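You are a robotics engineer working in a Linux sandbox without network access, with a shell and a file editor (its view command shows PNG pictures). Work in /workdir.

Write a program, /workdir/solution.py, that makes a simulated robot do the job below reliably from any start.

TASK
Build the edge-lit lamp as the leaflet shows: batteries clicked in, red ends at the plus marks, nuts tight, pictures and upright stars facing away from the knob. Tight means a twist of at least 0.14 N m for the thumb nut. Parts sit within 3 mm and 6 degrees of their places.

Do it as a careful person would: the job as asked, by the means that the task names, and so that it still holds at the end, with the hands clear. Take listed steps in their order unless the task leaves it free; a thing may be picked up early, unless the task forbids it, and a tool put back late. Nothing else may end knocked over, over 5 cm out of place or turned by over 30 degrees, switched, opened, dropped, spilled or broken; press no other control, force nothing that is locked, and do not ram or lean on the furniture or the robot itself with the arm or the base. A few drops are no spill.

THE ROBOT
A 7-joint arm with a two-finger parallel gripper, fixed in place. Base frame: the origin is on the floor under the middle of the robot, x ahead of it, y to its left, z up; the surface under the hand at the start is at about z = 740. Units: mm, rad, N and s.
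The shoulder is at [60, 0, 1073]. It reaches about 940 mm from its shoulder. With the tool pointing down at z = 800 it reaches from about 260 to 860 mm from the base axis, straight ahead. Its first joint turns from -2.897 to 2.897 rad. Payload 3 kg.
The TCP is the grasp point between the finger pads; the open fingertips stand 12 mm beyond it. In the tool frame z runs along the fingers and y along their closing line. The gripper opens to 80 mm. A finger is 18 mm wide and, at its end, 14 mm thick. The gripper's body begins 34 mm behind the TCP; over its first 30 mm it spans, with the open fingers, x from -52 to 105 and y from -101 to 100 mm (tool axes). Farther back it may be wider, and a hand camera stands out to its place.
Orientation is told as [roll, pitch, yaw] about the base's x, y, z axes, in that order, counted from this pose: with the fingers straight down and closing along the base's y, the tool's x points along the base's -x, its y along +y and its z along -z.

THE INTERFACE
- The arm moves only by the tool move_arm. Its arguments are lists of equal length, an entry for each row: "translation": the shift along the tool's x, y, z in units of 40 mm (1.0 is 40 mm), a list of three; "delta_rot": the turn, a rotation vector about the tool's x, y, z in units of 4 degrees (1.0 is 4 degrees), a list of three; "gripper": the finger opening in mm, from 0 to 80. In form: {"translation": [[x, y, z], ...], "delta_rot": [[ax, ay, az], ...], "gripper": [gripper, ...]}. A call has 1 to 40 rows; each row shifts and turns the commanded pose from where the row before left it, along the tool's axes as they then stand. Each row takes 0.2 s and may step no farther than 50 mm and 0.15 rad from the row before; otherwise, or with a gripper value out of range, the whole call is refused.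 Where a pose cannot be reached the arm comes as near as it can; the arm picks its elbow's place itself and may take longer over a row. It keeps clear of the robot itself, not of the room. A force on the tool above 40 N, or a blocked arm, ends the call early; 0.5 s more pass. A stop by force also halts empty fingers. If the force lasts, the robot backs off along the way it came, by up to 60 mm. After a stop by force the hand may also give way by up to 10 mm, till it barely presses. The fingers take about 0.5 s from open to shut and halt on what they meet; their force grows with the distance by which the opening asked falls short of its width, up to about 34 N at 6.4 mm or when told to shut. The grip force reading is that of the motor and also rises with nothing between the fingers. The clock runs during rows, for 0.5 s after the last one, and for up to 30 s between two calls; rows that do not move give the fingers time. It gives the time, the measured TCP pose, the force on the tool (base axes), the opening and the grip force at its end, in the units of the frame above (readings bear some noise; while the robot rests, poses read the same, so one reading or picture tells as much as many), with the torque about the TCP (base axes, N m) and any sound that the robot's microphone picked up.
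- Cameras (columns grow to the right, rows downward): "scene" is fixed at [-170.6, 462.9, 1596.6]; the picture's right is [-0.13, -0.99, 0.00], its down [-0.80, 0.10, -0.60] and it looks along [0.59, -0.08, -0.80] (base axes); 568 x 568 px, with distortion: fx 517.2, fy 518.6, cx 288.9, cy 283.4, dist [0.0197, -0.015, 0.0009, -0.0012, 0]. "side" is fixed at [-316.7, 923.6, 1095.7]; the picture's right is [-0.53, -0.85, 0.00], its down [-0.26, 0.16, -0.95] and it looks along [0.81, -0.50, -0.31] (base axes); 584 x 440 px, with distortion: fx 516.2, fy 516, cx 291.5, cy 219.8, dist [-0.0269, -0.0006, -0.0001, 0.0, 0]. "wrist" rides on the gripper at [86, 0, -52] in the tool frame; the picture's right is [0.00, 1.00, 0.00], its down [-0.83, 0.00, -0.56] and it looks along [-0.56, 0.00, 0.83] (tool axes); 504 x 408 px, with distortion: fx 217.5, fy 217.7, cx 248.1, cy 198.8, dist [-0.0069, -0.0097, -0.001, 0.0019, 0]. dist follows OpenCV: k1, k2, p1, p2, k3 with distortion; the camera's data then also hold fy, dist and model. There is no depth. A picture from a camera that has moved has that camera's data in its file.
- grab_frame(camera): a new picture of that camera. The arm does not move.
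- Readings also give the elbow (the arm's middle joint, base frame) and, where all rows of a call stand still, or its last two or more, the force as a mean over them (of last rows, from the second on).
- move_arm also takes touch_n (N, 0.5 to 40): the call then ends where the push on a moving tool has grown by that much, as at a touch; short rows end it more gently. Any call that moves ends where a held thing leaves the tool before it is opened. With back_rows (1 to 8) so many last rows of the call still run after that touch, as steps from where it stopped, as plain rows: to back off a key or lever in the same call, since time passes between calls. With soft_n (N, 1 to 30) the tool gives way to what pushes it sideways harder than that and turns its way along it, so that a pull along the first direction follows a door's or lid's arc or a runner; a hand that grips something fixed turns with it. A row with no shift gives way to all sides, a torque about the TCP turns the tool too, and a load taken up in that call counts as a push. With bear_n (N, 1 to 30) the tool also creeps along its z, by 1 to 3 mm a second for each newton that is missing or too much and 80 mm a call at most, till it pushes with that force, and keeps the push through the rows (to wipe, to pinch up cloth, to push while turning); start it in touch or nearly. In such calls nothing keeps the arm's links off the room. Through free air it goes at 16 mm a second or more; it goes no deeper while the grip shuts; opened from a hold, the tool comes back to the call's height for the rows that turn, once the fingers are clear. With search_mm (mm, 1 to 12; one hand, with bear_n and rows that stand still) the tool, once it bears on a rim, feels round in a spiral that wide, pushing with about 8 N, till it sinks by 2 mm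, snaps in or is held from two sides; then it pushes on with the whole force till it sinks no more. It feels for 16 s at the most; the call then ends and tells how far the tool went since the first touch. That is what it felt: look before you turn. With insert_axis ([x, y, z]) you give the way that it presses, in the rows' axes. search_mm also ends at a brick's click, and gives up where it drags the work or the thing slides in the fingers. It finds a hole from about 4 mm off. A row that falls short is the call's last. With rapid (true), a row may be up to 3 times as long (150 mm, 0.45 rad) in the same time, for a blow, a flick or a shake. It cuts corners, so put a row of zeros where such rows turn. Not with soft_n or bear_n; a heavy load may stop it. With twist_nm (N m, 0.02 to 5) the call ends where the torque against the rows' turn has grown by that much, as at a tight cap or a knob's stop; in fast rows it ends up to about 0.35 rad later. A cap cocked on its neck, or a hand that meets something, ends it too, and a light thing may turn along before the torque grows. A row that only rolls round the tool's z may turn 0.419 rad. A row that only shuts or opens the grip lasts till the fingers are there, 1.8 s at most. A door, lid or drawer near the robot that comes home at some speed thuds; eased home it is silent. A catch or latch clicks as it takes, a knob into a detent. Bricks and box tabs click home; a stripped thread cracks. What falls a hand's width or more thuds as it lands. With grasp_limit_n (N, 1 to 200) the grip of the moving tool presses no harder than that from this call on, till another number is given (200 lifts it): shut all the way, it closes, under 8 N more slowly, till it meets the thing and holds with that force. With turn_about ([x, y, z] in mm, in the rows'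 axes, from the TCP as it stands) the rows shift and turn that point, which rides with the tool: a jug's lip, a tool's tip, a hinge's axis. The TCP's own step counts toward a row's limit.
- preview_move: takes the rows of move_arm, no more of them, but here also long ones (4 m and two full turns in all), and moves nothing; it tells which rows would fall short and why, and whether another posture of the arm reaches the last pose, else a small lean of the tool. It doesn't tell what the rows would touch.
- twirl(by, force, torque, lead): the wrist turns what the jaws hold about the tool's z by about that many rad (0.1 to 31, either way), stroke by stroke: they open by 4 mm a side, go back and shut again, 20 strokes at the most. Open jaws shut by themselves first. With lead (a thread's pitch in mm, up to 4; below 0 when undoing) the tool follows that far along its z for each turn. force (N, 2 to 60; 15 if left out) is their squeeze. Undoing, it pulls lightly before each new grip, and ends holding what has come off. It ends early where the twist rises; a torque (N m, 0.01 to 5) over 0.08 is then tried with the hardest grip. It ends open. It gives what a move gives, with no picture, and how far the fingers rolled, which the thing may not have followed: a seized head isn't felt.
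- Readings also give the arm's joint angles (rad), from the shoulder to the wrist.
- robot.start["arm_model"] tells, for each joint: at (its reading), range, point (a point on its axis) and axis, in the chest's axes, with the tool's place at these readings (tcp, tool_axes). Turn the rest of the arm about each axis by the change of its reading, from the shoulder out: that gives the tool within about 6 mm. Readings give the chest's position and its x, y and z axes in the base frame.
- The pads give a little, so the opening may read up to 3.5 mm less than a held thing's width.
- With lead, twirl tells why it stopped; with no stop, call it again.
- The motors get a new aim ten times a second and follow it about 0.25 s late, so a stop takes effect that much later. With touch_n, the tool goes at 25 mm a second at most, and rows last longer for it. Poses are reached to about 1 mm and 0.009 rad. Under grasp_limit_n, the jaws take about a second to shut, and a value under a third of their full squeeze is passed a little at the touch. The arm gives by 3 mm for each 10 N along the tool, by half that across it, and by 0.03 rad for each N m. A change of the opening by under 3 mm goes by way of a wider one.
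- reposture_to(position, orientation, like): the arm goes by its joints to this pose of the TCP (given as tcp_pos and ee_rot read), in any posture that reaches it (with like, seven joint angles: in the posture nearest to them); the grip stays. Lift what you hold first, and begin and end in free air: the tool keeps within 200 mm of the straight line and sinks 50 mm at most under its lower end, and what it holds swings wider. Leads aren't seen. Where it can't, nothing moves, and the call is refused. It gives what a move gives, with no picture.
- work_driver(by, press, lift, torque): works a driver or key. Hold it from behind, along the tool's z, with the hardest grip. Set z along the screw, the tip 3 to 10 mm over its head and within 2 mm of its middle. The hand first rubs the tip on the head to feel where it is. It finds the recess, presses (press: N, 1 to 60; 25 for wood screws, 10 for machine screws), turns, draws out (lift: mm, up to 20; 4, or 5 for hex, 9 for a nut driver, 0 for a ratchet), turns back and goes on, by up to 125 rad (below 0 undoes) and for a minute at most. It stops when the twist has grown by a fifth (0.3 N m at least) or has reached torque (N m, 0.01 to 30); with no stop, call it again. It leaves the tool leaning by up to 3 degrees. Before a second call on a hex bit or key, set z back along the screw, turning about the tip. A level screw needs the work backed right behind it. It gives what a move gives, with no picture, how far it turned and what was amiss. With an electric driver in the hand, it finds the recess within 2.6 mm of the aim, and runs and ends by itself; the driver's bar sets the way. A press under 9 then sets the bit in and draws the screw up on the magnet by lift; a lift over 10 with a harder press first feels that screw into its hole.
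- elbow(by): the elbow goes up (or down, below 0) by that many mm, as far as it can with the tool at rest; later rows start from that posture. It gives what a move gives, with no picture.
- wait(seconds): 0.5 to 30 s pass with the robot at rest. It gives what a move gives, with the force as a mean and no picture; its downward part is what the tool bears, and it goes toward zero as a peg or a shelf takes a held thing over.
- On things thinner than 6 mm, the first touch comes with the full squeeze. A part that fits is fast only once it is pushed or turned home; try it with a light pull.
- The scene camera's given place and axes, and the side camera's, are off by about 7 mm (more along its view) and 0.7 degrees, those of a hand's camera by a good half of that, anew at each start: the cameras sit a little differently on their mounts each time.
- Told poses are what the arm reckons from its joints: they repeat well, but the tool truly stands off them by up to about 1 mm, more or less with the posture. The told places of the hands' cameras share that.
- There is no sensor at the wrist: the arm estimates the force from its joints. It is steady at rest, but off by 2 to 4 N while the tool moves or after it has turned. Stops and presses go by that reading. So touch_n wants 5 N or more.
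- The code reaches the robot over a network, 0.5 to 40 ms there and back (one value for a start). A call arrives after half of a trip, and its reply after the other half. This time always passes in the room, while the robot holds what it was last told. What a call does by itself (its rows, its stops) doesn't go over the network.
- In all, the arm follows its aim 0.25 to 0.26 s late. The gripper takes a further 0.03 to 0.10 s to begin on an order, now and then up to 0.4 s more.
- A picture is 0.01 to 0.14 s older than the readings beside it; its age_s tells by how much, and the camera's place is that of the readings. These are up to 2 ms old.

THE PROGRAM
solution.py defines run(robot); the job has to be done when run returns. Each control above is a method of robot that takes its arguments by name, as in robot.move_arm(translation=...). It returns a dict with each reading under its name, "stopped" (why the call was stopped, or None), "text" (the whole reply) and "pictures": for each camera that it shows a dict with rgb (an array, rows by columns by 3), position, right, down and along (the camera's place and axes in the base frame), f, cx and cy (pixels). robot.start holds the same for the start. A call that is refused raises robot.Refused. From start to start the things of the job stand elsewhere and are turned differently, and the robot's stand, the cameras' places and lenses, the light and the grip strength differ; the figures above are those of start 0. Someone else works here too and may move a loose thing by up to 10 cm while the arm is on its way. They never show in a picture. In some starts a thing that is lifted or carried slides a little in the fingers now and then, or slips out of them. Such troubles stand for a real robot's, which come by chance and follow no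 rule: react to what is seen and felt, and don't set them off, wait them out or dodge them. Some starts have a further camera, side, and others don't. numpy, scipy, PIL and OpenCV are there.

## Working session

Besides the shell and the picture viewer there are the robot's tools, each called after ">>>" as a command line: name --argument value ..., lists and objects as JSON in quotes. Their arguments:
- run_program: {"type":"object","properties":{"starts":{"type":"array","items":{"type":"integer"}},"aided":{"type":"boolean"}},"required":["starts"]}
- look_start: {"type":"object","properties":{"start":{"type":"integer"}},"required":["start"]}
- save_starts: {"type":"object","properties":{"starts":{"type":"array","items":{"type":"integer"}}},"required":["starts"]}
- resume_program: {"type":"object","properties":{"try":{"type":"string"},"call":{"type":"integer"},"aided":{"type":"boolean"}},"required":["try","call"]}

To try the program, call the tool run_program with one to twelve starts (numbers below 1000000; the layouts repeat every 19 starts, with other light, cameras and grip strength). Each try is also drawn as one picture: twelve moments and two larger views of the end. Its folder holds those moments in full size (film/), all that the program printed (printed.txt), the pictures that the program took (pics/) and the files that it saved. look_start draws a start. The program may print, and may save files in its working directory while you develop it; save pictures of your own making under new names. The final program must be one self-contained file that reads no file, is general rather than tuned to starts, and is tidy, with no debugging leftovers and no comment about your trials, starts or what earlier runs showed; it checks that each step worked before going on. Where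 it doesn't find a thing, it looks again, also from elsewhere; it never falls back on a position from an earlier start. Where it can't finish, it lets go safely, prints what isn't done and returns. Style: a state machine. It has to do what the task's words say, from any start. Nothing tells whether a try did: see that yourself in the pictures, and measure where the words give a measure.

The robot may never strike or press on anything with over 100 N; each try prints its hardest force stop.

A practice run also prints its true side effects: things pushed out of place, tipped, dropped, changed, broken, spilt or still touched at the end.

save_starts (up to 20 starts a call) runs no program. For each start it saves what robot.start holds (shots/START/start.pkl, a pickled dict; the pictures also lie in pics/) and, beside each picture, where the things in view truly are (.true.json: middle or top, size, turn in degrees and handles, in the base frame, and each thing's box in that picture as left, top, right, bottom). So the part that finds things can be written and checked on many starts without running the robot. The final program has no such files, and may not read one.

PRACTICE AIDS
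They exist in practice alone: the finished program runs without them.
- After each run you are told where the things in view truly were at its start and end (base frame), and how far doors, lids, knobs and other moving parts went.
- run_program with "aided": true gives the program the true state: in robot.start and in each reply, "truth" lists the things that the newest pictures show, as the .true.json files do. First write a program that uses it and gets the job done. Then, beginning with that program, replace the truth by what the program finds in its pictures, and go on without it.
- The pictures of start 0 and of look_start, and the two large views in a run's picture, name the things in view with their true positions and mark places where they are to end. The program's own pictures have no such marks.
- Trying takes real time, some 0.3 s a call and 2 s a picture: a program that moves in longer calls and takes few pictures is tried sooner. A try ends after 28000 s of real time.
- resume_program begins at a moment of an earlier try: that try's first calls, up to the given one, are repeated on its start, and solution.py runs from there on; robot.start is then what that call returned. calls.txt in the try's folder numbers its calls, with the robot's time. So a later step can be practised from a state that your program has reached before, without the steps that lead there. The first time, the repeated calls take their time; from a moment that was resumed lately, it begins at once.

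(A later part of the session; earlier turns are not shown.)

```bash
cd /workdir && cat src/h_bench.py src/i_worker.py
```

```text
# ---------------------------------------------------------------------------- the bench

# The leaflet leans back from beyond this distance from the shoulder.
BACK_LIMIT, BACK_SLOPE = 865.0, 0.5
NEAREST_PART, FARTHEST_PART, FARTHEST_STATION = 250.0, 885.0, 930.0
# With fewer points of its outline in view, a thing can't be told.
LEAST_EXTENT = 25
STATIONS = ("base", "rack", "mat", "deck")


class Bench:
    """What is known about the things on the table."""

    def __init__(self, chain):
        self.chain, self.kinds = chain, make_kinds()
        self.table = 740.0
        self.base, self.rack = Kind("base", base_solids(), post_grips(), 0, ()), Body("rack", rack_solids())
        self.mat = Body("mat", mat_solids())
        self.battens = Body("battens", [box((-80, 80), (-96, 96), (-BATTEN_HEIGHT, 0), "unknown")])
        self.loose, self.fitted = [self.kinds[name].at(None) for name in RACK_SLOTS], {}
        # The kinds of which a part was lost, and so may have toppled.
        self.upset = set()

    def bodies(self, *without):
        everything = [self.base, self.rack, self.mat, self.battens, *self.loose, *self.fitted.values()]
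        return [body for body in everything if body.pose is not None and not any(body is other for other in without)]

    def cloud(self, *without):
        return np.vstack([np.zeros((0, 3))] + [apply(body.pose, body.points) for body in self.bodies(*without)])

    def named(self, name):
        return [part for part in self.loose if part.name == name]

    def racked(self):
        return [part for part in self.loose if part.name in RACK_SLOTS
                and (part.pose is None or norm((part.pose - self.slot(part.name))[:2, 3]) < 15)]

    def slot(self, name):
        return self.rack.pose @ shift(y=RACK_SLOTS[name])

    def remove(self, part):
        self.loose = [other for other in self.loose if other is not part]
        self.fitted = {step: other for step, other in self.fitted.items() if other is not part}

    def missing(self, name):
        fitted = sum(part.name == name for part in self.fitted.values())
        return self.kinds[name].count - fitted - len(self.named(name))

    def lamp(self):
        """What shows of the lamp from above: its deck once that is on, and its base until then."""
        return next((part for part in self.fitted.values() if part.name == "deck"), self.base)

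    def move_lamp(self, pose):
        """Shifts and turns the whole lamp so that what shows of it comes to a pose."""
        shown = self.lamp().pose
        change = flat(*pose[:2, 3], shown[2, 3], yaw_of(pose)) @ inv(shown)
        for body in (self.base, *self.fitted.values()):
            body.pose = change @ body.pose

    def move_rack(self, pose):
        racked, self.rack.pose = self.racked(), pose
        for part in racked:
            part.pose = self.slot(part.name)

    def filled_rack(self):
        """The rack and what stands in it, as one body."""
        solids = [solid.placed(shift(y=RACK_SLOTS[part.name])) for part in self.racked() for solid in part.solids]
        return Body("rack", self.rack.solids + solids, self.rack.pose)

    def ground_under(self, point):
        """The height of what a small part would lie on at a place."""
        deck = next((part for part in [*self.fitted.values(), *self.loose] if part.name == "deck"), None)
        for body, top in ((deck, DECK_THICKNESS), (self.base, 0.0), (self.mat, MAT_THICKNESS)):
            if body and body.pose is not None and (np.abs(apply(inv(body.pose), point)) < body.corners.max(0))[:2].all():
                return body.pose[2, 3] + top
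        return self.table

    def _settled(self, body, pose, view):
        """The pose at which a small part looks the same in a view, but lies on what is under it."""
        if body.name in STATIONS:
            return pose
        ray = pose[:3, 3] - view.pose[:3, 3]
        return shift(*ray * (self.ground_under(pose[:3, 3]) - self.table) / ray[2]) @ pose

    def search(self, body, look, height, views, most=1, near=None, least=0.6, known=()):
        """The body as it lies wherever the views show it, the surest first; known places are tried as well."""
        def within(points):
            if near is not None:
                return norm(points[:, :2] - near[:2], axis=1) < 130 + np.abs(body.corners).max()
            farthest = FARTHEST_STATION if body.name in STATIONS else FARTHEST_PART
            return (self.chain.distance(points) > NEAREST_PART) & (self.chain.distance(points) < farthest)

        found, things = [], []
        others = self.bodies(body, *([self.rack, *self.racked()] if body.name == "rack" else self.named(body.name)))
        fixtures = [other for other in others if other in (self.rack, self.battens) and body.name != "deck"]
        for view in views:
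            guesses = [(score, body.at(self._settled(body, pose, view)))
                       for score, pose in look.matches(view, height, within, most + 1)]
            for score, guess in guesses + [(1.2, part) for part in known]:
                thing, share, doubt = recognise(guess, view, others, body.name in self.upset)
                if (share > least and exposure(thing, view, others) > 0.4
                        and all(other.distance(thing.pose[None, :3, 3] + 3 * UP) > 0 for other in fixtures)):
                    found.append((score * share - 0.1 * norm(doubt[:2]), thing))
        for _, thing in sorted(found, key=lambda match: -match[0]):
            if thing.apart(things, 16):
                things.append(thing)
        return things[:most]

    def find_rack(self, views):
        """Looks for the rack by its panes; false if the views don't show it."""
        look = rack_look(with_panels=len(self.racked()) == len(RACK_SLOTS))
        found = self.search(self.filled_rack(), look, self.table + RACK_FLOOR, views)
        if found:
            self.move_rack(found[0].pose)
        return bool(found)

    def find_parts(self, views, only_missing=False):
        """Renews the list of loose parts as far as the views show the table."""
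        for kind in self.kinds.values():
            known = self.named(kind.name)
            wanted = self.missing(kind.name) + len(known)
            if kind.look is None or wanted <= 0 or only_missing and wanted == len(known):
                continue
            unseen = [part for part in known if all(exposure(part, view, self.bodies(part)) < 0.85 for view in views)]
            fitted = [part for part in self.fitted.values() if part.name == kind.name]
            found = self.search(kind, kind.look, self.table + kind.rest, views, kind.count + 1, known=known)
            parts = (unseen + [part for part in found if part.apart(unseen, 16) and part.apart(fitted, 35)])[:wanted]
            self.loose = [part for part in self.loose if part.name != kind.name] + parts
            if kind.name == "deck" and parts and self.battens.pose is None:
                self.battens.pose = parts[0].pose

    def overreach(self, points):
        """How far the points stand out into where the leaflet may be."""
        return (self.chain.distance(points) - BACK_SLOPE * (points[:, 2] - self.table)).max() - BACK_LIMIT

    def hand_points(self, tool, gap, held=None):
        points = [apply(tool, fingers(round(gap)).corners), apply(tool, PALM.corners)]
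        return np.vstack(points + ([apply(tool @ held.pose, held.corners)] if held else []))

    def room(self, tool, gap, cloud):
        """The clearance of the fingers, and that of the rest of the hand."""
        return (fingers(round(gap)).at(tool).distance(cloud),
                min(PALM.at(tool).distance(cloud), apply(tool, PALM.corners)[:, 2].min() - self.table))

    def arm_room(self, joints, cloud):
        tool, points, _ = self.chain.forward(joints)
        hub = apply(tool, (0, 0, -self.chain.wrist_back))
        centres = [points[5], (points[5] + hub) / 2, *(points[5] + (points[3] - points[5]) * k for k in (0.2, 0.4))]
        tall = cloud[cloud[:, 2] > min(centre[2] for centre in centres) - 65 - FAR]
        return min(norm(tall - centre, axis=1).min(initial=65 + FAR) for centre in centres) - 65


# ---------------------------------------------------------------------------- moving and looking

TRAVEL_HEIGHTS = (62, 80, 105, 135, 175, 215)
SAFE_DESCENT = 55.0


class Worker:
    """The arm at the bench: it travels clear of what is known, and looks."""

    def __init__(self, robot):
        self.arm = Arm(robot)
        self.chain = self.arm.chain
        self.bench = Bench(self.chain)
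        self.mount = MOUNT
        self.held, self.held_gap = None, 0.0

    def picture(self):
        return View(self.arm.picture("wrist"), self.arm.pose[:3, 3], self.arm.gap, self.mount)

    def go(self, *goals, **options):
        self.arm.move(*goals, **options)
        self._check()

    def _check(self):
        if self.held and self.arm.gap < self.held_gap - 2.5:
            name, self.held = self.held.name, None
            raise Setback(f"the {name} slipped out of the fingers")
        if self.arm.stopped:
            raise Setback(f"a move was {self.arm.stopped}")

    def _aloft(self, pose, height):
        """The way from a pose up to a height within reach, and in from the leaflet."""
        bench, gap = self.bench, self.arm.opening
        high = raised(pose, max(0.0, bench.table + height - bench.hand_points(pose, gap, self.held)[:, 2].min()))
        inward = unit((self.chain.shoulder - high[:3, 3]) * [1, 1, 0])
        high = shift(*inward * 1.1 * max(0.0, self.chain.stretch(high) - FULL_STRETCH)) @ high
        return [high, shift(*inward * max(0.0, bench.overreach(bench.hand_points(high, gap, self.held)))) @ high]

    def _free_room(self, joints, cloud):
        """The clearance of the arm, the hand and what it holds, on their way through the air."""
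        bench, tool = self.bench, self.chain.forward(joints)[0]
        points = bench.hand_points(tool, self.arm.opening, self.held)
        return min(*bench.room(tool, self.arm.opening, cloud), bench.arm_room(joints, cloud),
                   25 - bench.overreach(points), points[:, 2].min() - bench.table - 35,
                   self.held.at(tool @ self.held.pose).distance(cloud) if self.held else FAR)

    def _way_room(self, start, end, cloud):
        return min(self._free_room(joints, cloud) for joints in np.linspace(start, end, 3 + int(np.abs(end - start).max() / 0.07)))

    def travel(self, goal):
        """Goes up as far as needed, across by the joints, and down to a pose."""
        cloud, ways = self.bench.cloud(), []
        for height in TRAVEL_HEIGHTS:
            out, back = self._aloft(self.arm.aim, height), self._aloft(goal, height)
            start, end = self.chain.solve(out[1]), self.chain.solve(back[1])
            if end is not None:
                room = self._way_room(self.arm.joints if start is None else start, end, cloud)
                ways.append((min(room, 14), -height, out, back, end))
                if room >= 14:
                    break
        if not ways:
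            raise Setback("a place is out of reach")
        _, _, out, back, end = max(ways, key=lambda way: way[:2])
        out = [pose for pose, before in zip(out, [self.arm.aim, *out]) if norm((pose - before)[:3, 3]) > 2]
        if out:
            self.go(*out)
        self.arm.swing(back[1], end)
        self._check()
        if norm((back[0] - back[1])[:3, 3]) > 2:
            self.go(back[0], speed=80)
        self.go(goal, rest=1, speed=SAFE_DESCENT)

    def view_of(self, point, side=0.0, distance=260.0):
        """A picture of a point from well above it, from the robot's side or another."""
        cloud, yaws = self.bench.cloud(), self.chain.bearing(point) + side + np.array([0, 0.5, -0.5])
        for lift, yaw, lean in product((0, 45, 90, 150), yaws, (-0.3, -0.1, 0.1, 0.3)):
            tool = hand_at((0, 0, 0), yaw, lean)
            tool[:3, 3] = point - apply(tool @ MOUNT, (0, -0.2 * distance, distance))
            tool = raised(tool, lift + max(0.0, self.bench.table + 175 - tool[2, 3]))
            joints = self.chain.solve(tool) if self.chain.stretch(tool) < FULL_STRETCH - 10 else None
            if joints is not None and self._free_room(joints, cloud) > 14:
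                self.travel(tool)
                return self.picture()
        raise Setback("there is no place to look from")

    def sweep(self, bearings, distance):
        """Pictures of the table from high above."""
        views, self.arm.opening = [], 0.0
        for bearing in sorted(bearings, reverse=self.chain.bearing(self.arm.pose[:3, 3]) > np.mean(bearings)):
            tool = hand_at(self.chain.around(bearing, distance, self.bench.table + 320), bearing, -0.22)
            if self.chain.solve(tool) is not None:
                self.travel(tool)
                views.append(self.picture())
        return views

    def stand_clear(self):
        bearing = self.chain.bearing(self.arm.pose[:3, 3])
        self.travel(hand_at(self.chain.around(bearing, 450, self.bench.table + 300), bearing))

    def _outline_of_base(self, view):
        """The base's edges in one view, wherever in it the base shows."""
        base, sigma = self.bench.base, np.array([5, 5, 8, 0.01, 0.01, 0.03])
        matches = BASE_LOOK.matches(view, base.pose[2, 3], lambda points: norm(points - base.pose[:3, 3], axis=1) < 240, 2)
        for guess in [pose for _, pose in matches] + [base.pose]:
            pose, share, _ = measure(base.at(guess), [view], [], sigma, (10, 6, 3, 2))
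            if share > 0.75:
                return Edges(view, base.at(pose), [], 2)
        raise Setback("the base was not seen from above")

    def _fit_mount(self, outlines):
        """The camera's pose on the tool and the base's pose that suit all views, with the base at its known height."""
        base = self.bench.base

        def misfit(twelve):
            mount, pose = MOUNT @ nudge(twelve[:6]), base.pose @ nudge(twelve[6:])
            return np.concatenate([edges.misfit(inv(edges.view.tool @ mount) @ pose) for edges in outlines])

        sigma = np.array([4, 4, 4, 0.007, 0.007, 0.007, 10, 10, 0.1, 0.002, 0.002, 0.1])
        change, _ = least_squares(misfit, sigma, rounds=10)
        if np.percentile(np.abs(misfit(change)), 80) > 1.0:
            raise Setback("the base did not show alike from all sides")
        return MOUNT @ nudge(change[:6]), base.pose @ nudge(change[6:])

    def calibrate(self):
        """Finds the camera's true place on the tool by turning over the base, and the table's height by touch."""
        bench, arm, base, outlines = self.bench, self.arm, self.bench.base, []
        base.pose = flat(*base.pose[:2, 3], bench.table + PLATE_HEIGHT, yaw_of(base.pose))
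        bearing = self.chain.bearing(base.pose[:3, 3])
        above = self.chain.around(bearing, min(730.0, self.chain.distance(base.pose[:3, 3])), bench.table + 125)
        for yaw in (-0.5, 0.0, 0.5, 1.0):
            self.travel(hand_at(above, bearing + yaw * math.pi))
            outlines.append(self._outline_of_base(self.picture()))
        _, base.pose = self._fit_mount(outlines)
        spot = min(apply(base.pose, lattice((-15, 15), (-50, 10), FINGERTIP)), key=self.chain.distance)
        arm.opening = 0.0
        self.go(*(hand_at(spot + height * UP, bearing + math.pi) for height in (35, 15)), rest=2, speed=SAFE_DESCENT)
        if arm.feel(-35 * UP):
            raise Setback("the base plate was not felt")
        base.pose[2, 3] = arm.pose[2, 3] - FINGERTIP - 0.2
        bench.table = base.pose[2, 3] - PLATE_HEIGHT
        self.go(raised(arm.aim, 10))
        self.mount, base.pose = self._fit_mount(outlines)
```

```bash
cd /workdir && cat src/j_planner.py
```

```text
# ---------------------------------------------------------------------------- choosing grips

HOVER = 45.0
EASY_GRIPS = 12


class Plan:
    """A part, the grip to take it with, and the pose that it is to get."""

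    def __init__(self, part, grip, opening, goal, cost):
        self.part, self.grip, self.opening, self.goal, self.cost = part, grip, opening, goal, cost


def strain(bench, tool, gap, cloud, least, leeway=35.0):
    """How awkward it is to come straight down to a tool pose; infinite where that can't be done."""
    chain, poses = bench.chain, [raised(tool, height) for height in (0, 12, 28, HOVER)]
    slack = FULL_STRETCH - max(map(chain.stretch, poses))
    if slack < 0 or bench.overreach(bench.hand_points(tool, gap)) > leeway:
        return math.inf
    near = cloud[norm(cloud - tool[:3, 3], axis=1) < 330]
    finger_room, palm_room = np.min([bench.room(pose, gap, near) for pose in poses], 0)
    joints = chain.solve(tool, 0.16) if finger_room > least and palm_room > 2 else None
    arm_room = -1 if joints is None else bench.arm_room(joints, cloud)
    if arm_room < 0:
        return math.inf
    return sum(2 * max(0.0, 1 - room / ample) ** 2
               for room, ample in ((finger_room, 3), (palm_room, 7), (palm_room, 14), (arm_room, 20), (slack, 12)))


def pick_strain(bench, part, grip, cloud):
    """The strain of a pick, and the opening to come down with."""
    tool, points = part.pose @ grip.pick, apply(part.pose, part.points)
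    if PALM.at(tool).distance(points) < 4:
        return math.inf, None
    for spare, extra in ((14, 0.0), (9, 0.3), (5, 1.0)):
        cost = strain(bench, tool, min(80.0, grip.span + spare), cloud, 0.3, max(35.0, bench.overreach(points)))
        if cost < math.inf:
            jostles = not grip.direct and part.at(tool @ inv(grip.hold)).distance(cloud) < 0
            return cost + extra + 3 * jostles, grip.span + spare
    return math.inf, None


def best_plan(bench, parts, goals, direct=True, clutter=np.zeros((0, 3))):
    """The easiest way to bring one of the parts to one of the goals, or None."""
    best = None
    for part in parts:
        cloud = np.vstack([bench.cloud(part), clutter])
        above = cloud[cloud[:, 2] > apply(part.pose, part.corners)[:, 2].min() + 1.5]
        for grip in part.grips:
            if best and grip.cost >= best.cost - 0.1:
                break
            cost, opening = pick_strain(bench, part, grip, above) if grip.direct or not direct else (math.inf, None)
            for goal in goals:
                if grip.cost + cost < (best.cost - 0.1 if best else math.inf):
                    total = grip.cost + cost + strain(bench, goal @ grip.hold, grip.width, cloud, 0.0)
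                    if total < (best.cost if best else math.inf):
                        best = Plan(part, grip, opening, goal, total)
    return best


def best_slide(bench, way):
    """The easiest grip on a post with which the base can be led along a way, or None."""
    base, cloud, best = bench.base, bench.cloud(bench.base), None
    for grip in base.grips:
        cost, opening = pick_strain(bench, base, grip, cloud)
        for pose in way[::-2]:
            if grip.cost + cost < (best.cost if best else math.inf):
                cost = max(cost, strain(bench, pose @ grip.hold, grip.width, cloud, 0.0))
        if grip.cost + cost < (best.cost if best else math.inf):
            best = Plan(base, grip, opening, way[-1], grip.cost + cost)
    return best


def best_push(bench, body, grips):
    """The easiest of the places from which the fingers can push a body, or None."""
    cloud = bench.cloud(body, bench.battens) if body.name == "deck" else bench.cloud()
    costs = [grip.cost + strain(bench, body.pose @ grip.hold, grip.width, cloud, 1.5) for grip in grips]
    return grips[np.argmin(costs)] if min(costs) < math.inf else None


def can_take(bench, part, cloud):
    """Whether one of a part's easier direct grips is free."""
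    grips = [grip for grip in part.grips if grip.direct][:EASY_GRIPS]
    return any(pick_strain(bench, part, grip, cloud)[0] < 2 for grip in grips)


# ---------------------------------------------------------------------------- choosing places

CELL = 5.0
CLUTTER_HEIGHTS = (15.0, 33.0)
STUD_REACH = 788.0
TWIRL_RADIUS, TWIRL_HEIGHT = 120.0, 95.0
# The green pane goes in from the side, best from the lamp's left; the wrist is then about here in the lamp's plan.
WRIST_AT_GREEN_PANE = -195 - 40j
BASE_OUTLINE = in_plan(np.vstack([lattice((-110, 110), np.linspace(-85, 85, 12), 0),
                                  lattice(np.linspace(-110, 110, 15), (-85, 85), 0)]))


def best_spots(spots, merits, count):
    """The spots of most merit that lie well apart."""
    for _ in range(count):
        if len(spots):
            spot = spots[merits.argmax()]
            yield spot
            apart = np.abs(spots - spot) > 50
            spots, merits = spots[apart], merits[apart]


class Floor:
    """A plan of the table, with the cells that show something other than the table or a known thing."""

    def __init__(self, bench, views):
        self.bench = bench
        self.corner = in_plan(bench.base.pose[:3, 3]) - (700 + 700j)
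        steps = np.arange(0, 1400, CELL)
        self.spots = self.corner + steps + 1j * steps[:, None]
        points = np.stack([self.spots.real, self.spots.imag, np.full(self.spots.shape, bench.table)], -1)
        bare = np.max([view.probe("table", points, unseen=0.0) for view in views], 0) > 0.5
        self.strange = np.zeros(bare.shape, np.uint8)
        strange = ~bare & (self.clearance(bench.bodies()) > 25)
        self.strange = cv2.morphologyEx(strange.astype(np.uint8), cv2.MORPH_OPEN, np.ones((2, 2), np.uint8))

    def _cells(self, spots):
        cells = (spots - self.corner) / CELL
        return np.clip(np.rint(np.stack([cells.real, cells.imag], -1)), 0, len(self.spots) - 1).astype(np.int32)

    def clearance(self, bodies):
        """Each cell's distance from the bodies and from anything strange."""
        taken = self.strange.copy()
        for body in bodies:
            cv2.fillConvexPoly(taken, cv2.convexHull(self._cells(in_plan(apply(body.pose, body.corners)))), 1)
        return CELL * cv2.distanceTransform(1 - taken, cv2.DIST_L2, 5)

    def read(self, plan, spots):
        cells = self._cells(spots)
        return plan[cells[..., 1], cells[..., 0]]

    def clutter(self, part):
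        """Points on the rims of whatever strange things there are, except close to a part."""
        rims = self.spots[self.strange > cv2.erode(self.strange, np.ones((3, 3), np.uint8))]
        rims = rims[np.abs(rims - in_plan(apply(part.pose, part.points[::12]))[:, None]).min(0) > 35]
        return np.vstack([np.c_[rims.real, rims.imag, np.full(len(rims), self.bench.table + z)] for z in CLUTTER_HEIGHTS])

    def margins(self, spots, yaws):
        """For places of the base: by how much the hand can reach all studs and twirl there clear of the panes."""
        bench = self.bench
        studs = spots[:, None] + np.exp(1j * yaws)[:, None] * in_plan(STUDS)
        cloud = bench.cloud()
        tall = cKDTree(np.vstack([cloud[cloud[:, 2] > bench.table + TWIRL_HEIGHT], bench.chain.shoulder])[:, :2])
        room = tall.query(np.stack([studs.real, studs.imag], -1), distance_upper_bound=2 * TWIRL_RADIUS)[0]
        return np.minimum(STUD_REACH - np.abs(studs - in_plan(bench.chain.shoulder)), room - TWIRL_RADIUS).min(1)

    def base_margin(self):
        pose = self.bench.base.pose
        return self.margins(in_plan([pose[:3, 3]]), np.array([yaw_of(pose)]))[0]

    def _poorness(self, spots, yaws):
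        """How poor the places are for building the lamp; infinite where that can't be done."""
        margins = self.margins(spots, yaws)
        wrist = np.abs(spots + np.exp(1j * yaws) * WRIST_AT_GREEN_PANE - in_plan(self.bench.chain.shoulder))
        costs = 10 * (wrist > 745) + np.maximum(0, 520 - wrist) / 30 - np.minimum(margins, 25) / 40
        return np.where(margins > 7, costs, np.inf)

    @staticmethod
    def _gaps(parts, spots, yaws):
        """How far each part lies from the base at each of its places."""
        gaps = np.zeros((len(parts), len(spots)))
        for row, part in zip(gaps, parts):
            local = (in_plan(apply(part.pose, part.points[::12]))[:, None] - spots) / np.exp(1j * yaws)
            row[:] = np.maximum(np.abs(local.real) - 110, np.abs(local.imag) - 85).min(0)
        return gaps

    def base_way(self, small):
        """Poses along which the base can slide to a good place, and which of the small parts are in its way."""
        bench, start = self.bench, self.bench.base.pose
        moves = lattice(range(-24, 25), range(-24, 25), range(-20, 21))
        spots, yaws = in_plan(start[:3, 3]) + 10 * in_plan(moves), yaw_of(start) + 0.1 * moves[:, 2]
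        plan = self.clearance(bench.bodies(bench.base, *small))
        rooms = self.read(plan, spots[:, None] + np.exp(1j * yaws)[:, None] * BASE_OUTLINE).min(1)
        free = (rooms >= CELL) | (norm(moves, axis=1) < 2.5) & (rooms >= rooms[len(rooms) // 2])
        moves, spots, yaws, rooms = moves[free], spots[free], yaws[free], rooms[free]
        first, gaps = norm(moves, axis=1).argmin(), self._gaps(small, spots, yaws)
        brushed = gaps < np.minimum(8, gaps[:, [first]])
        tolls = 1 + 0.5 * brushed.sum(0) + 3 * np.maximum(0, 1 - rooms / 25) ** 2
        a, b = cKDTree(moves).query_pairs(1.8, output_type="ndarray").T
        lengths = norm((moves[a] - moves[b]) * [0.1, 0.1, 0.15], axis=1) * (tolls[a] + tolls[b]) / 2
        costs, before = csgraph.dijkstra(coo_matrix((lengths, (a, b)), (len(moves),) * 2), False, first, True)
        costs += self._poorness(spots, yaws) + (gaps < 22).sum(0) + np.where(rooms < 2 * CELL, np.inf, 0)
        if costs.min() == np.inf:
            raise Setback("there is no place within reach for the base")
        path = [costs.argmin()]
        while path[0] != first:
            path.insert(0, before[path[0]])
        blocks = brushed[:, path].any(1) | (gaps[:, path[-1]] < 22)
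        return ([flat(spots[i].real, spots[i].imag, start[2, 3], yaws[i]) for i in path],
                [part for part, blocked in zip(small, blocks) if blocked])

    def parking(self, part, shunned=()):
        """Poses for a part on bare table within easy reach, clear of the shunned bodies too."""
        bench = self.bench
        plan = self.clearance([*bench.bodies(part), *shunned])
        tall = self.clearance([bench.base, bench.rack, *shunned])
        distances = np.abs(self.spots - in_plan(bench.chain.shoulder))
        spots = self.spots[(distances > 400) & (distances < 740) & (plan > 20)]
        ease = (np.minimum(self.read(tall, spots), 70) / 4 - np.abs(spots - in_plan(bench.base.pose[:3, 3])) / 60)
        poses, cloud = [], np.vstack([bench.cloud(part)] + [apply(body.pose, body.points) for body in shunned[-1:]])
        for yaw in turns(4, math.pi):
            outline = spots[:, None] + np.exp(1j * yaw) * in_plan(part.points[::12])
            room = self.read(plan, outline).min(1, initial=np.inf)
            merits = (np.minimum(room, 35) + ease)[room > 15]
            places = (flat(spot.real, spot.imag, bench.table + part.rest, yaw) for spot in best_spots(spots[room > 15], merits, 4))
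            place = next((place for place in places if can_take(bench, part.at(place), cloud)), None)
            poses += [] if place is None else [place, place @ HALF_TURN]
        return poses

    def clearings(self, part, posture):
        """Poses for a part in a posture at the most open places: those in which it could be taken again, and all."""
        bench, poses = self.bench, []
        plan, cloud = self.clearance(bench.bodies(part)), np.vstack([bench.cloud(part), self.clutter(part)])
        distances = np.abs(self.spots - in_plan(bench.chain.shoulder))
        within = (distances > 340) & (distances < 700) & (plan > 25)
        for spot in best_spots(self.spots[within], plan[within], 9):
            poses += [flat(spot.real, spot.imag, bench.table, yaw) for yaw in turns(8)
                      if self.read(plan, spot + np.exp(1j * yaw) * in_plan(posture.points[::12])).min() > 12]
        return [pose for pose in poses if can_take(bench, posture.at(pose), cloud)], poses
```

```bash
cd /workdir && cat src/k_handler.py
```

```text
# ---------------------------------------------------------------------------- handling parts

STANDING = np.array([5, 5, 0.3, 0.001, 0.001, 0.04])
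FIRMLY_HELD = np.array([2.0, 0.25, 0.6, 0.004, 0.01, 0.004])
SLID = np.array([6.0, 0.25, 6.0, 0.004, 0.2, 0.004])
SEATED = np.array([0.6, 0.6, 4.0, 0.01, 0.04, 0.005])
SEAT_TOLERANCE = 1.8
BACKLASH = 0.6
THREAD_LENGTH, THREAD_PITCH = 4.7, 0.8
THREAD_ANGLE = 2 * math.pi * THREAD_LENGTH / THREAD_PITCH
# Twists to ask for, call by call; the later ones suit a weak grip.
NUT_TORQUES = (0.19, 0.19, 0.19, 0.165, 0.145)


def size_of(change):
    """One figure for a shift and a turn: the turn counts as the shift that it gives 100 mm out."""
    return norm(change * [1, 1, 1, 100, 100, 100])


class Handler(Worker):
    """Takes parts up and puts them into their places."""

    def _besides(self, view, *bodies):
        return self.bench.bodies(*bodies) + ([self.held.at(view.tool @ self.held.pose)] if self.held else [])

    def _tracked(self, body, view, sigma, *members):
        """The pose at which a view shows a body, or None."""
        pose, share = track(body, view, self._besides(view, body, *members), sigma)
        note(' seen', body.name, six(body.pose, pose), round(share, 2))
        if share > 0.6 or share > 0.4 and size_of(offset(body.pose, pose)) < 3:
            return flat(*pose[:3, 3], yaw_of(body.pose if body.name == "nut" and len(body.spins) == 1 else pose))
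        return None

    def sight(self, body, view):
        """Renews a body's pose, or that of what it stands in; false if the view should show it there but doesn't."""
        bench = self.bench
        if body in (bench.rack, *bench.racked()):
            pose = self._tracked(bench.filled_rack(), view, STANDING, bench.rack, *bench.racked())
            if pose is not None:
                bench.move_rack(raised(pose, bench.table + RACK_FLOOR - pose[2, 3]))
        elif body in (bench.base, *bench.fitted.values()):
            if self.held and extent(bench.lamp(), view, self._besides(view, bench.lamp())) < 2 * LEAST_EXTENT:
                return True
            pose = self._tracked(bench.lamp(), view, STANDING)
            if pose is not None:
                bench.move_lamp(pose)
        else:
            pose = self._tracked(body, view, RESTING)
            if pose is not None:
                body.pose = pose
            if body.postures and body.name in bench.upset:
                twin, share, _ = recognise(body, view, bench.bodies(body), True)
                note(' posture', [p.solids for p in body.postures].index(twin.solids), round(share, 2), six(body.pose, twin.pose))
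                if share > 0.6 and not twin.lies_like(body):
                    bench.remove(body)
                    bench.loose.append(twin)
                    return False
        return pose is not None

    def look_at_lamp(self):
        """Finds the lamp anew from above, and gives the picture."""
        bench = self.bench
        for side, distance in ((0.0, 230.0), (0.9, 300.0), (-0.9, 300.0)):
            lamp = bench.lamp()
            view = self.view_of(lamp.pose[:3, 3] + 30 * UP, side, distance)
            if self.sight(bench.base, view):
                return view
            look = BASE_LOOK if lamp is bench.base else DECK_LOOK
            for found in bench.search(lamp, look, lamp.pose[2, 3], [view], near=lamp.pose[:3, 3]):
                bench.move_lamp(found.pose)
                return view
        raise Setback("the lamp was not found")

    def look_at_rack(self):
        """Finds the rack anew from above, and gives the picture."""
        bench = self.bench
        for side in (0.0, 0.9, -0.9):
            view = self.view_of(bench.rack.pose[:3, 3] + 50 * UP, side, 300.0)
            if self.sight(bench.rack, view) or bench.find_rack([view]):
                return view
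        raise Setback("the rack was not found")

    def lean_of(self, part, view):
        """How a view shows a part to stand off its pose; None if it doesn't show the part there."""
        others = self.bench.bodies(part)
        fits = [(*measure(part.at(part.pose @ lean), [view], others, SEATED, (4, 2))[:2], lean) for lean in part.leans]
        pose, share, lean = max(fits, key=lambda fit: fit[1] - 0.3 * abs(offset(part.pose, fit[0])[3]))
        (share < 0.7 or 'pane' in part.name.split() or part is self.bench.fitted.get(max(self.bench.fitted, default=0))) and note(' SEATED', part.name, six(part.pose, pose), round(share, 2))
        if share > (0.25 if part.name == "nut" else 0.5) and abs((pose - part.pose @ lean)[2, 3]) < 4.5:
            return inv(part.pose) @ pose
        return None

    def sight_held(self, view, suspect):
        """Measures how the part sits in the fingers. It may have slid; where that is suspected, less proof will do."""
        held, others = self.held.at(view.tool @ self.held.pose), self.bench.bodies()
        pose, share, _ = measure(held, [view], others, FIRMLY_HELD, (6, 3, 2), view.tool)
        note(' held', six(view.tool, pose @ inv(self.held.pose)), round(share, 2))
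        if held.name.endswith("pane"):
            pose = pose if share > 0.6 else held.pose
        elif held.name == "star panel":
            slid = slide_of_sheet(view, held, 1.5 if suspect else 6)
            pose = pose if slid is None else slid
        elif share < 0.85:
            slid, slid_share, _ = measure(held, [view], others, SLID, (16, 10, 6, 3, 2), view.tool)
            note(' slid', six(view.tool, slid @ inv(self.held.pose)), round(slid_share, 2))
            margin = 0.05 if suspect else 0.25 if held.name in RACK_SLOTS else 0.12
            pose = slid if slid_share > max(0.6 if suspect else 0.72, share + margin) else pose
        self.held.pose = inv(view.tool) @ pose

    def approach(self, body, grip, opening, height):
        """Has a close look at a body, and brings the fingers to a height over their place; gives that place."""
        bench, tool = self.bench, body.pose @ grip.pick
        tops = [apply(part.pose, part.corners)[:, 2].max() for part in bench.racked() if body in (bench.rack, *bench.racked())]
        hover = raised(tool, max(HOVER, max(tops, default=0) + 20 - tool[2, 3]))
        self.travel(hover)
        if not self.sight(body, self.picture()):
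            raise Setback(f"the {body.name} is not where it was")
        tool, self.arm.opening = body.pose @ grip.pick, opening
        self.go(raised(tool, hover[2, 3] - tool[2, 3]), raised(tool, height), speed=SAFE_DESCENT, rest=1)
        return tool

    def come_down(self, body, grip, opening):
        """Brings the open fingers down to their place at a body; gives that place."""
        arm, tool = self.arm, self.approach(body, grip, opening, 22)
        if not arm.feel(-22 * UP, speed=18) and arm.pose[2, 3] > tool[2, 3] + 4:
            arm.feel((tool[2, 3] - arm.aim[2, 3]) * UP)
            if arm.pose[2, 3] > tool[2, 3] + 4:
                raise Setback(f"the fingers met something on the way down to the {body.name}")
        return tool

    def grasp(self, plan):
        tool = self.come_down(plan.part, plan.grip, plan.opening)
        self.arm.grip(0)
        if not max(1.5, plan.grip.width - 4) < self.arm.gap < plan.grip.width + 2:
            raise Setback(f"the {plan.part.name} was not gripped")
        return tool

    def take(self, plan):
        arm, tool = self.arm, self.grasp(plan)
        self.held = plan.part.at(shift(*offset(arm.pose, tool)[:3] * [1, 0, 1]) @ inv(plan.grip.hold))
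        self.held_gap = arm.gap
        self.bench.remove(plan.part)
        self.go(raised(arm.aim, 35), speed=40)

    def slide_base(self, plan, way):
        self.grasp(plan)
        hold = inv(self.bench.base.pose) @ self.arm.aim
        self.go(*[pose @ hold for pose in way[1:]], speed=30, rest=1)
        self.bench.move_lamp(way[-1])
        self.let_go()

    def push(self, body, grips, distance):
        """Pushes a body along its own y with the sides of the fingers; gives the pose that it should then have."""
        grip = best_push(self.bench, body, grips)
        if grip is None:
            raise Setback(f"the {body.name} can't be pushed")
        self.come_down(body, grip, grip.width)
        way = body.pose[:3, 1] * np.sign(distance)
        free = self._free_way(way) if body is self.bench.rack else 0
        self.go(shift(*way * (free + abs(distance))) @ self.arm.aim, speed=25, rest=1)
        self.go(shift(*3 * UP - 3 * way) @ self.arm.aim, raised(self.arm.aim, 40), speed=50)
        return shift(*way * abs(distance)) @ body.pose

    def _free_way(self, way):
        """How far the fingers can go before they meet the rack or what stands in it."""
        rack, hand = self.bench.filled_rack(), apply(self.arm.pose, fingers(round(self.arm.gap)).points)
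        return next((step for step in range(1, 25) if rack.distance(hand + step * way) < 0.5), 25)

    def press(self, part, lean=np.eye(4), effort=0):
        """Presses on a fitted part's top and draws it upright; gives how far it stood proud, or None."""
        top = top_of(part)
        aside = (apply(lean, top) - top) * [0, 1, 0]
        grip = best_push(self.bench, part, presses(*top + aside))
        if grip is None:
            return None
        arm, tool = self.arm, self.approach(part, grip, 0.0, 14)
        arm.feel(-(16 + PRESS_HOVER) * UP, touch_n=22 if part.name == "battery" else 10 + 6 * effort)
        proud = arm.pose[2, 3] - tool[2, 3] + PRESS_HOVER
        if aside.any() and (proud > SEAT_TOLERANCE or part.name.endswith("pane")):
            drag = part.pose[:3, :3] @ aside * (1 + 0.25 * effort)
            self.go(shift(*(proud - PRESS_HOVER - 1.5) * UP - drag) @ tool, speed=8, rest=1)
        self.go(raised(arm.aim, 4), raised(arm.aim, 30), speed=50)
        return proud

    def _tool_for(self, seat):
        return self.bench.base.pose @ seat @ inv(self.held.pose)

    def _level(self, seat):
        """Stands the held pane on the deck beside its slot, which undoes a droop and tells how far it has slid."""
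        arm, standing = self.arm, raised(self._tool_for(shift(y=-7) @ seat), self.held.depth)
        self.go(raised(standing, 9), speed=40)
        if arm.feel(-16 * UP, touch_n=14) and arm.pose[2, 3] < standing[2, 3] - 4:
            raise Setback(f"the deck was not felt under the {self.held.name}")
        note(' level', round(arm.pose[2, 3] - standing[2, 3], 1))
        self.held.pose = inv(raised(standing, arm.pose[2, 3] - standing[2, 3])) @ standing @ self.held.pose
        self.go(raised(arm.aim, 6), speed=40)

    def align(self, seat, suspect):
        """Brings the held part over its seat in the lamp, by what the camera shows of both."""
        height = self.held.depth + 9
        self.travel(raised(self._tool_for(seat), height))
        for look in range(3):
            view = self.picture()
            if not self.sight(self.bench.base, view):
                raise Setback("the lamp is not where it was")
            if look == 0 and self.held.name.endswith("pane"):
                self._level(seat)
            else:
                self.sight_held(view, suspect and look == 0)
            hover = raised(self._tool_for(seat), height)
            if size_of(offset(self.arm.aim, hover)) < 2.5:
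                return
            self.go(hover, rest=1, speed=50)

    def _end_first(self, seat):
        """Tool poses that sway the held part's far end into its opening, and then its near end."""
        part, tool = self.held, inv(self.held.pose)
        lead = max(part.ends, key=lambda end: norm(end - tool[:3, 3]))
        along, length = unit(lead), 2 * norm(lead)
        across, swing = np.cross(UP, along), 1.6 + 0.008 * tool[2, 3]
        slide = 0.0 if part.name == "deck" else 1 + 0.005 * tool[2, 3]

        def pose(height, tilt, inward, aside=0.0, veer=0.0):
            spot = lead + (part.depth + height) * UP - inward * slide * along + aside * across
            return (self.bench.base.pose @ seat @ shift(*spot) @ turn(*(tilt * across + veer * UP) / length)
                    @ shift(*-lead) @ tool)

        sway = swing * np.array([1, 1, 0, -1, -1, 0] * 4)
        return ([pose(height, 5, 2) for height in (8, 8, 6, 4, 2.5, 2.5)]
                + [pose(height, 5, 2, aside=aside) for height, aside in zip(np.linspace(2.5, -3.5, len(sway)), sway)]
                + [pose(-3.5, 5, -0.8)] * 2
                + [pose(-3.5, tilt, -0.8, veer=veer) for tilt, veer in zip(np.linspace(5, 0, len(sway)), sway)]
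                + [pose(-3.5, 0, 0)] * 2)

    def _circling(self, seat):
        """Tool poses that circle the held nut down onto its stud."""
        tool, heights = self._tool_for(seat), self.held.depth + np.linspace(2, -2.5, 24)
        return [shift(1.3 * math.cos(k), 1.3 * math.sin(k), height) @ tool for k, height in enumerate(heights)] + [
            raised(tool, heights[-1])]

    def click_in(self, seat):
        """Presses the held battery into its clip; false if it didn't click."""
        self.go(raised(self._tool_for(seat), self.held.depth + 5), speed=40, rest=1)
        self.arm.feel(-(self.held.depth + 9) * UP, touch_n=24)
        note(' short', round(self.arm.pose[2, 3] - self._tool_for(seat)[2, 3], 1), self.arm.heard)
        return "snap" in self.arm.heard

    def lower(self, seat):
        """Lowers the held part into its seat, or a nut to where its thread begins; gives how far short it stopped."""
        arm, name = self.arm, self.held.name
        self.go(*(self._circling(seat) if name == "nut" else self._end_first(seat)), speed=40)
        note(' entered', six(arm.aim, arm.pose))
        bottom = self._tool_for(seat)[2, 3] + (THREAD_LENGTH if name == "nut" else 0)
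        for _ in range(2):
            arm.feel((bottom - 2.5 - arm.aim[2, 3]) * UP)
            note(' short', round(arm.pose[2, 3] - bottom, 1))
            if arm.pose[2, 3] < bottom + SEAT_TOLERANCE:
                break
        return arm.pose[2, 3] - bottom

    def tighten(self):
        """Turns the nut between the fingers until its twist holds; gives the angle that this took."""
        arm, rolled, self.held = self.arm, 0.0, None
        for torque in NUT_TORQUES:
            rolled += arm.twirl(by=31, force=60, torque=torque, lead=THREAD_PITCH * (rolled < THREAD_ANGLE))
            if "torque asked" in str(arm.stopped):
                arm.grip(0)
                self.go(arm.aim @ turn(z=0.3), rest=1)
                return rolled
        raise Setback("the nut did not get tight")

    def put_down(self, goal):
        """Sets the held part down outside the lamp."""
        part = self.held
        self.travel(raised(goal @ inv(part.pose), 35))
        self.go(raised(self.arm.aim, -5 if part.name in RACK_SLOTS else -22), speed=40)
        self.arm.feel(((goal @ inv(part.pose) - self.arm.aim)[2, 3] - 3) * UP, speed=12, touch_n=6)
        self.let_go()
        self.bench.loose.append(part.settled(goal))

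    def let_go(self, over=0.0):
        """Opens the fingers as far as there is room, or wide once lifted over a neighbour, and draws them off."""
        arm, cloud = self.arm, self.bench.cloud(self.bench.base if self.held is None else None)
        way = unit(UP + (arm.pose @ self.held.pose)[:3, 2]) if self.held else UP
        if over:
            self.go(raised(arm.aim, (arm.pose - arm.aim)[2, 3] + over + BACKLASH), speed=30, rest=1)
        self.held = None
        arm.grip(arm.gap + next((spare for spare in (12, 8)
                                 if over or self.bench.room(raised(arm.pose, 3), arm.gap + spare, cloud)[0] > 1), 5))
        self.go(shift(*30 * way) @ arm.aim, speed=50)
```

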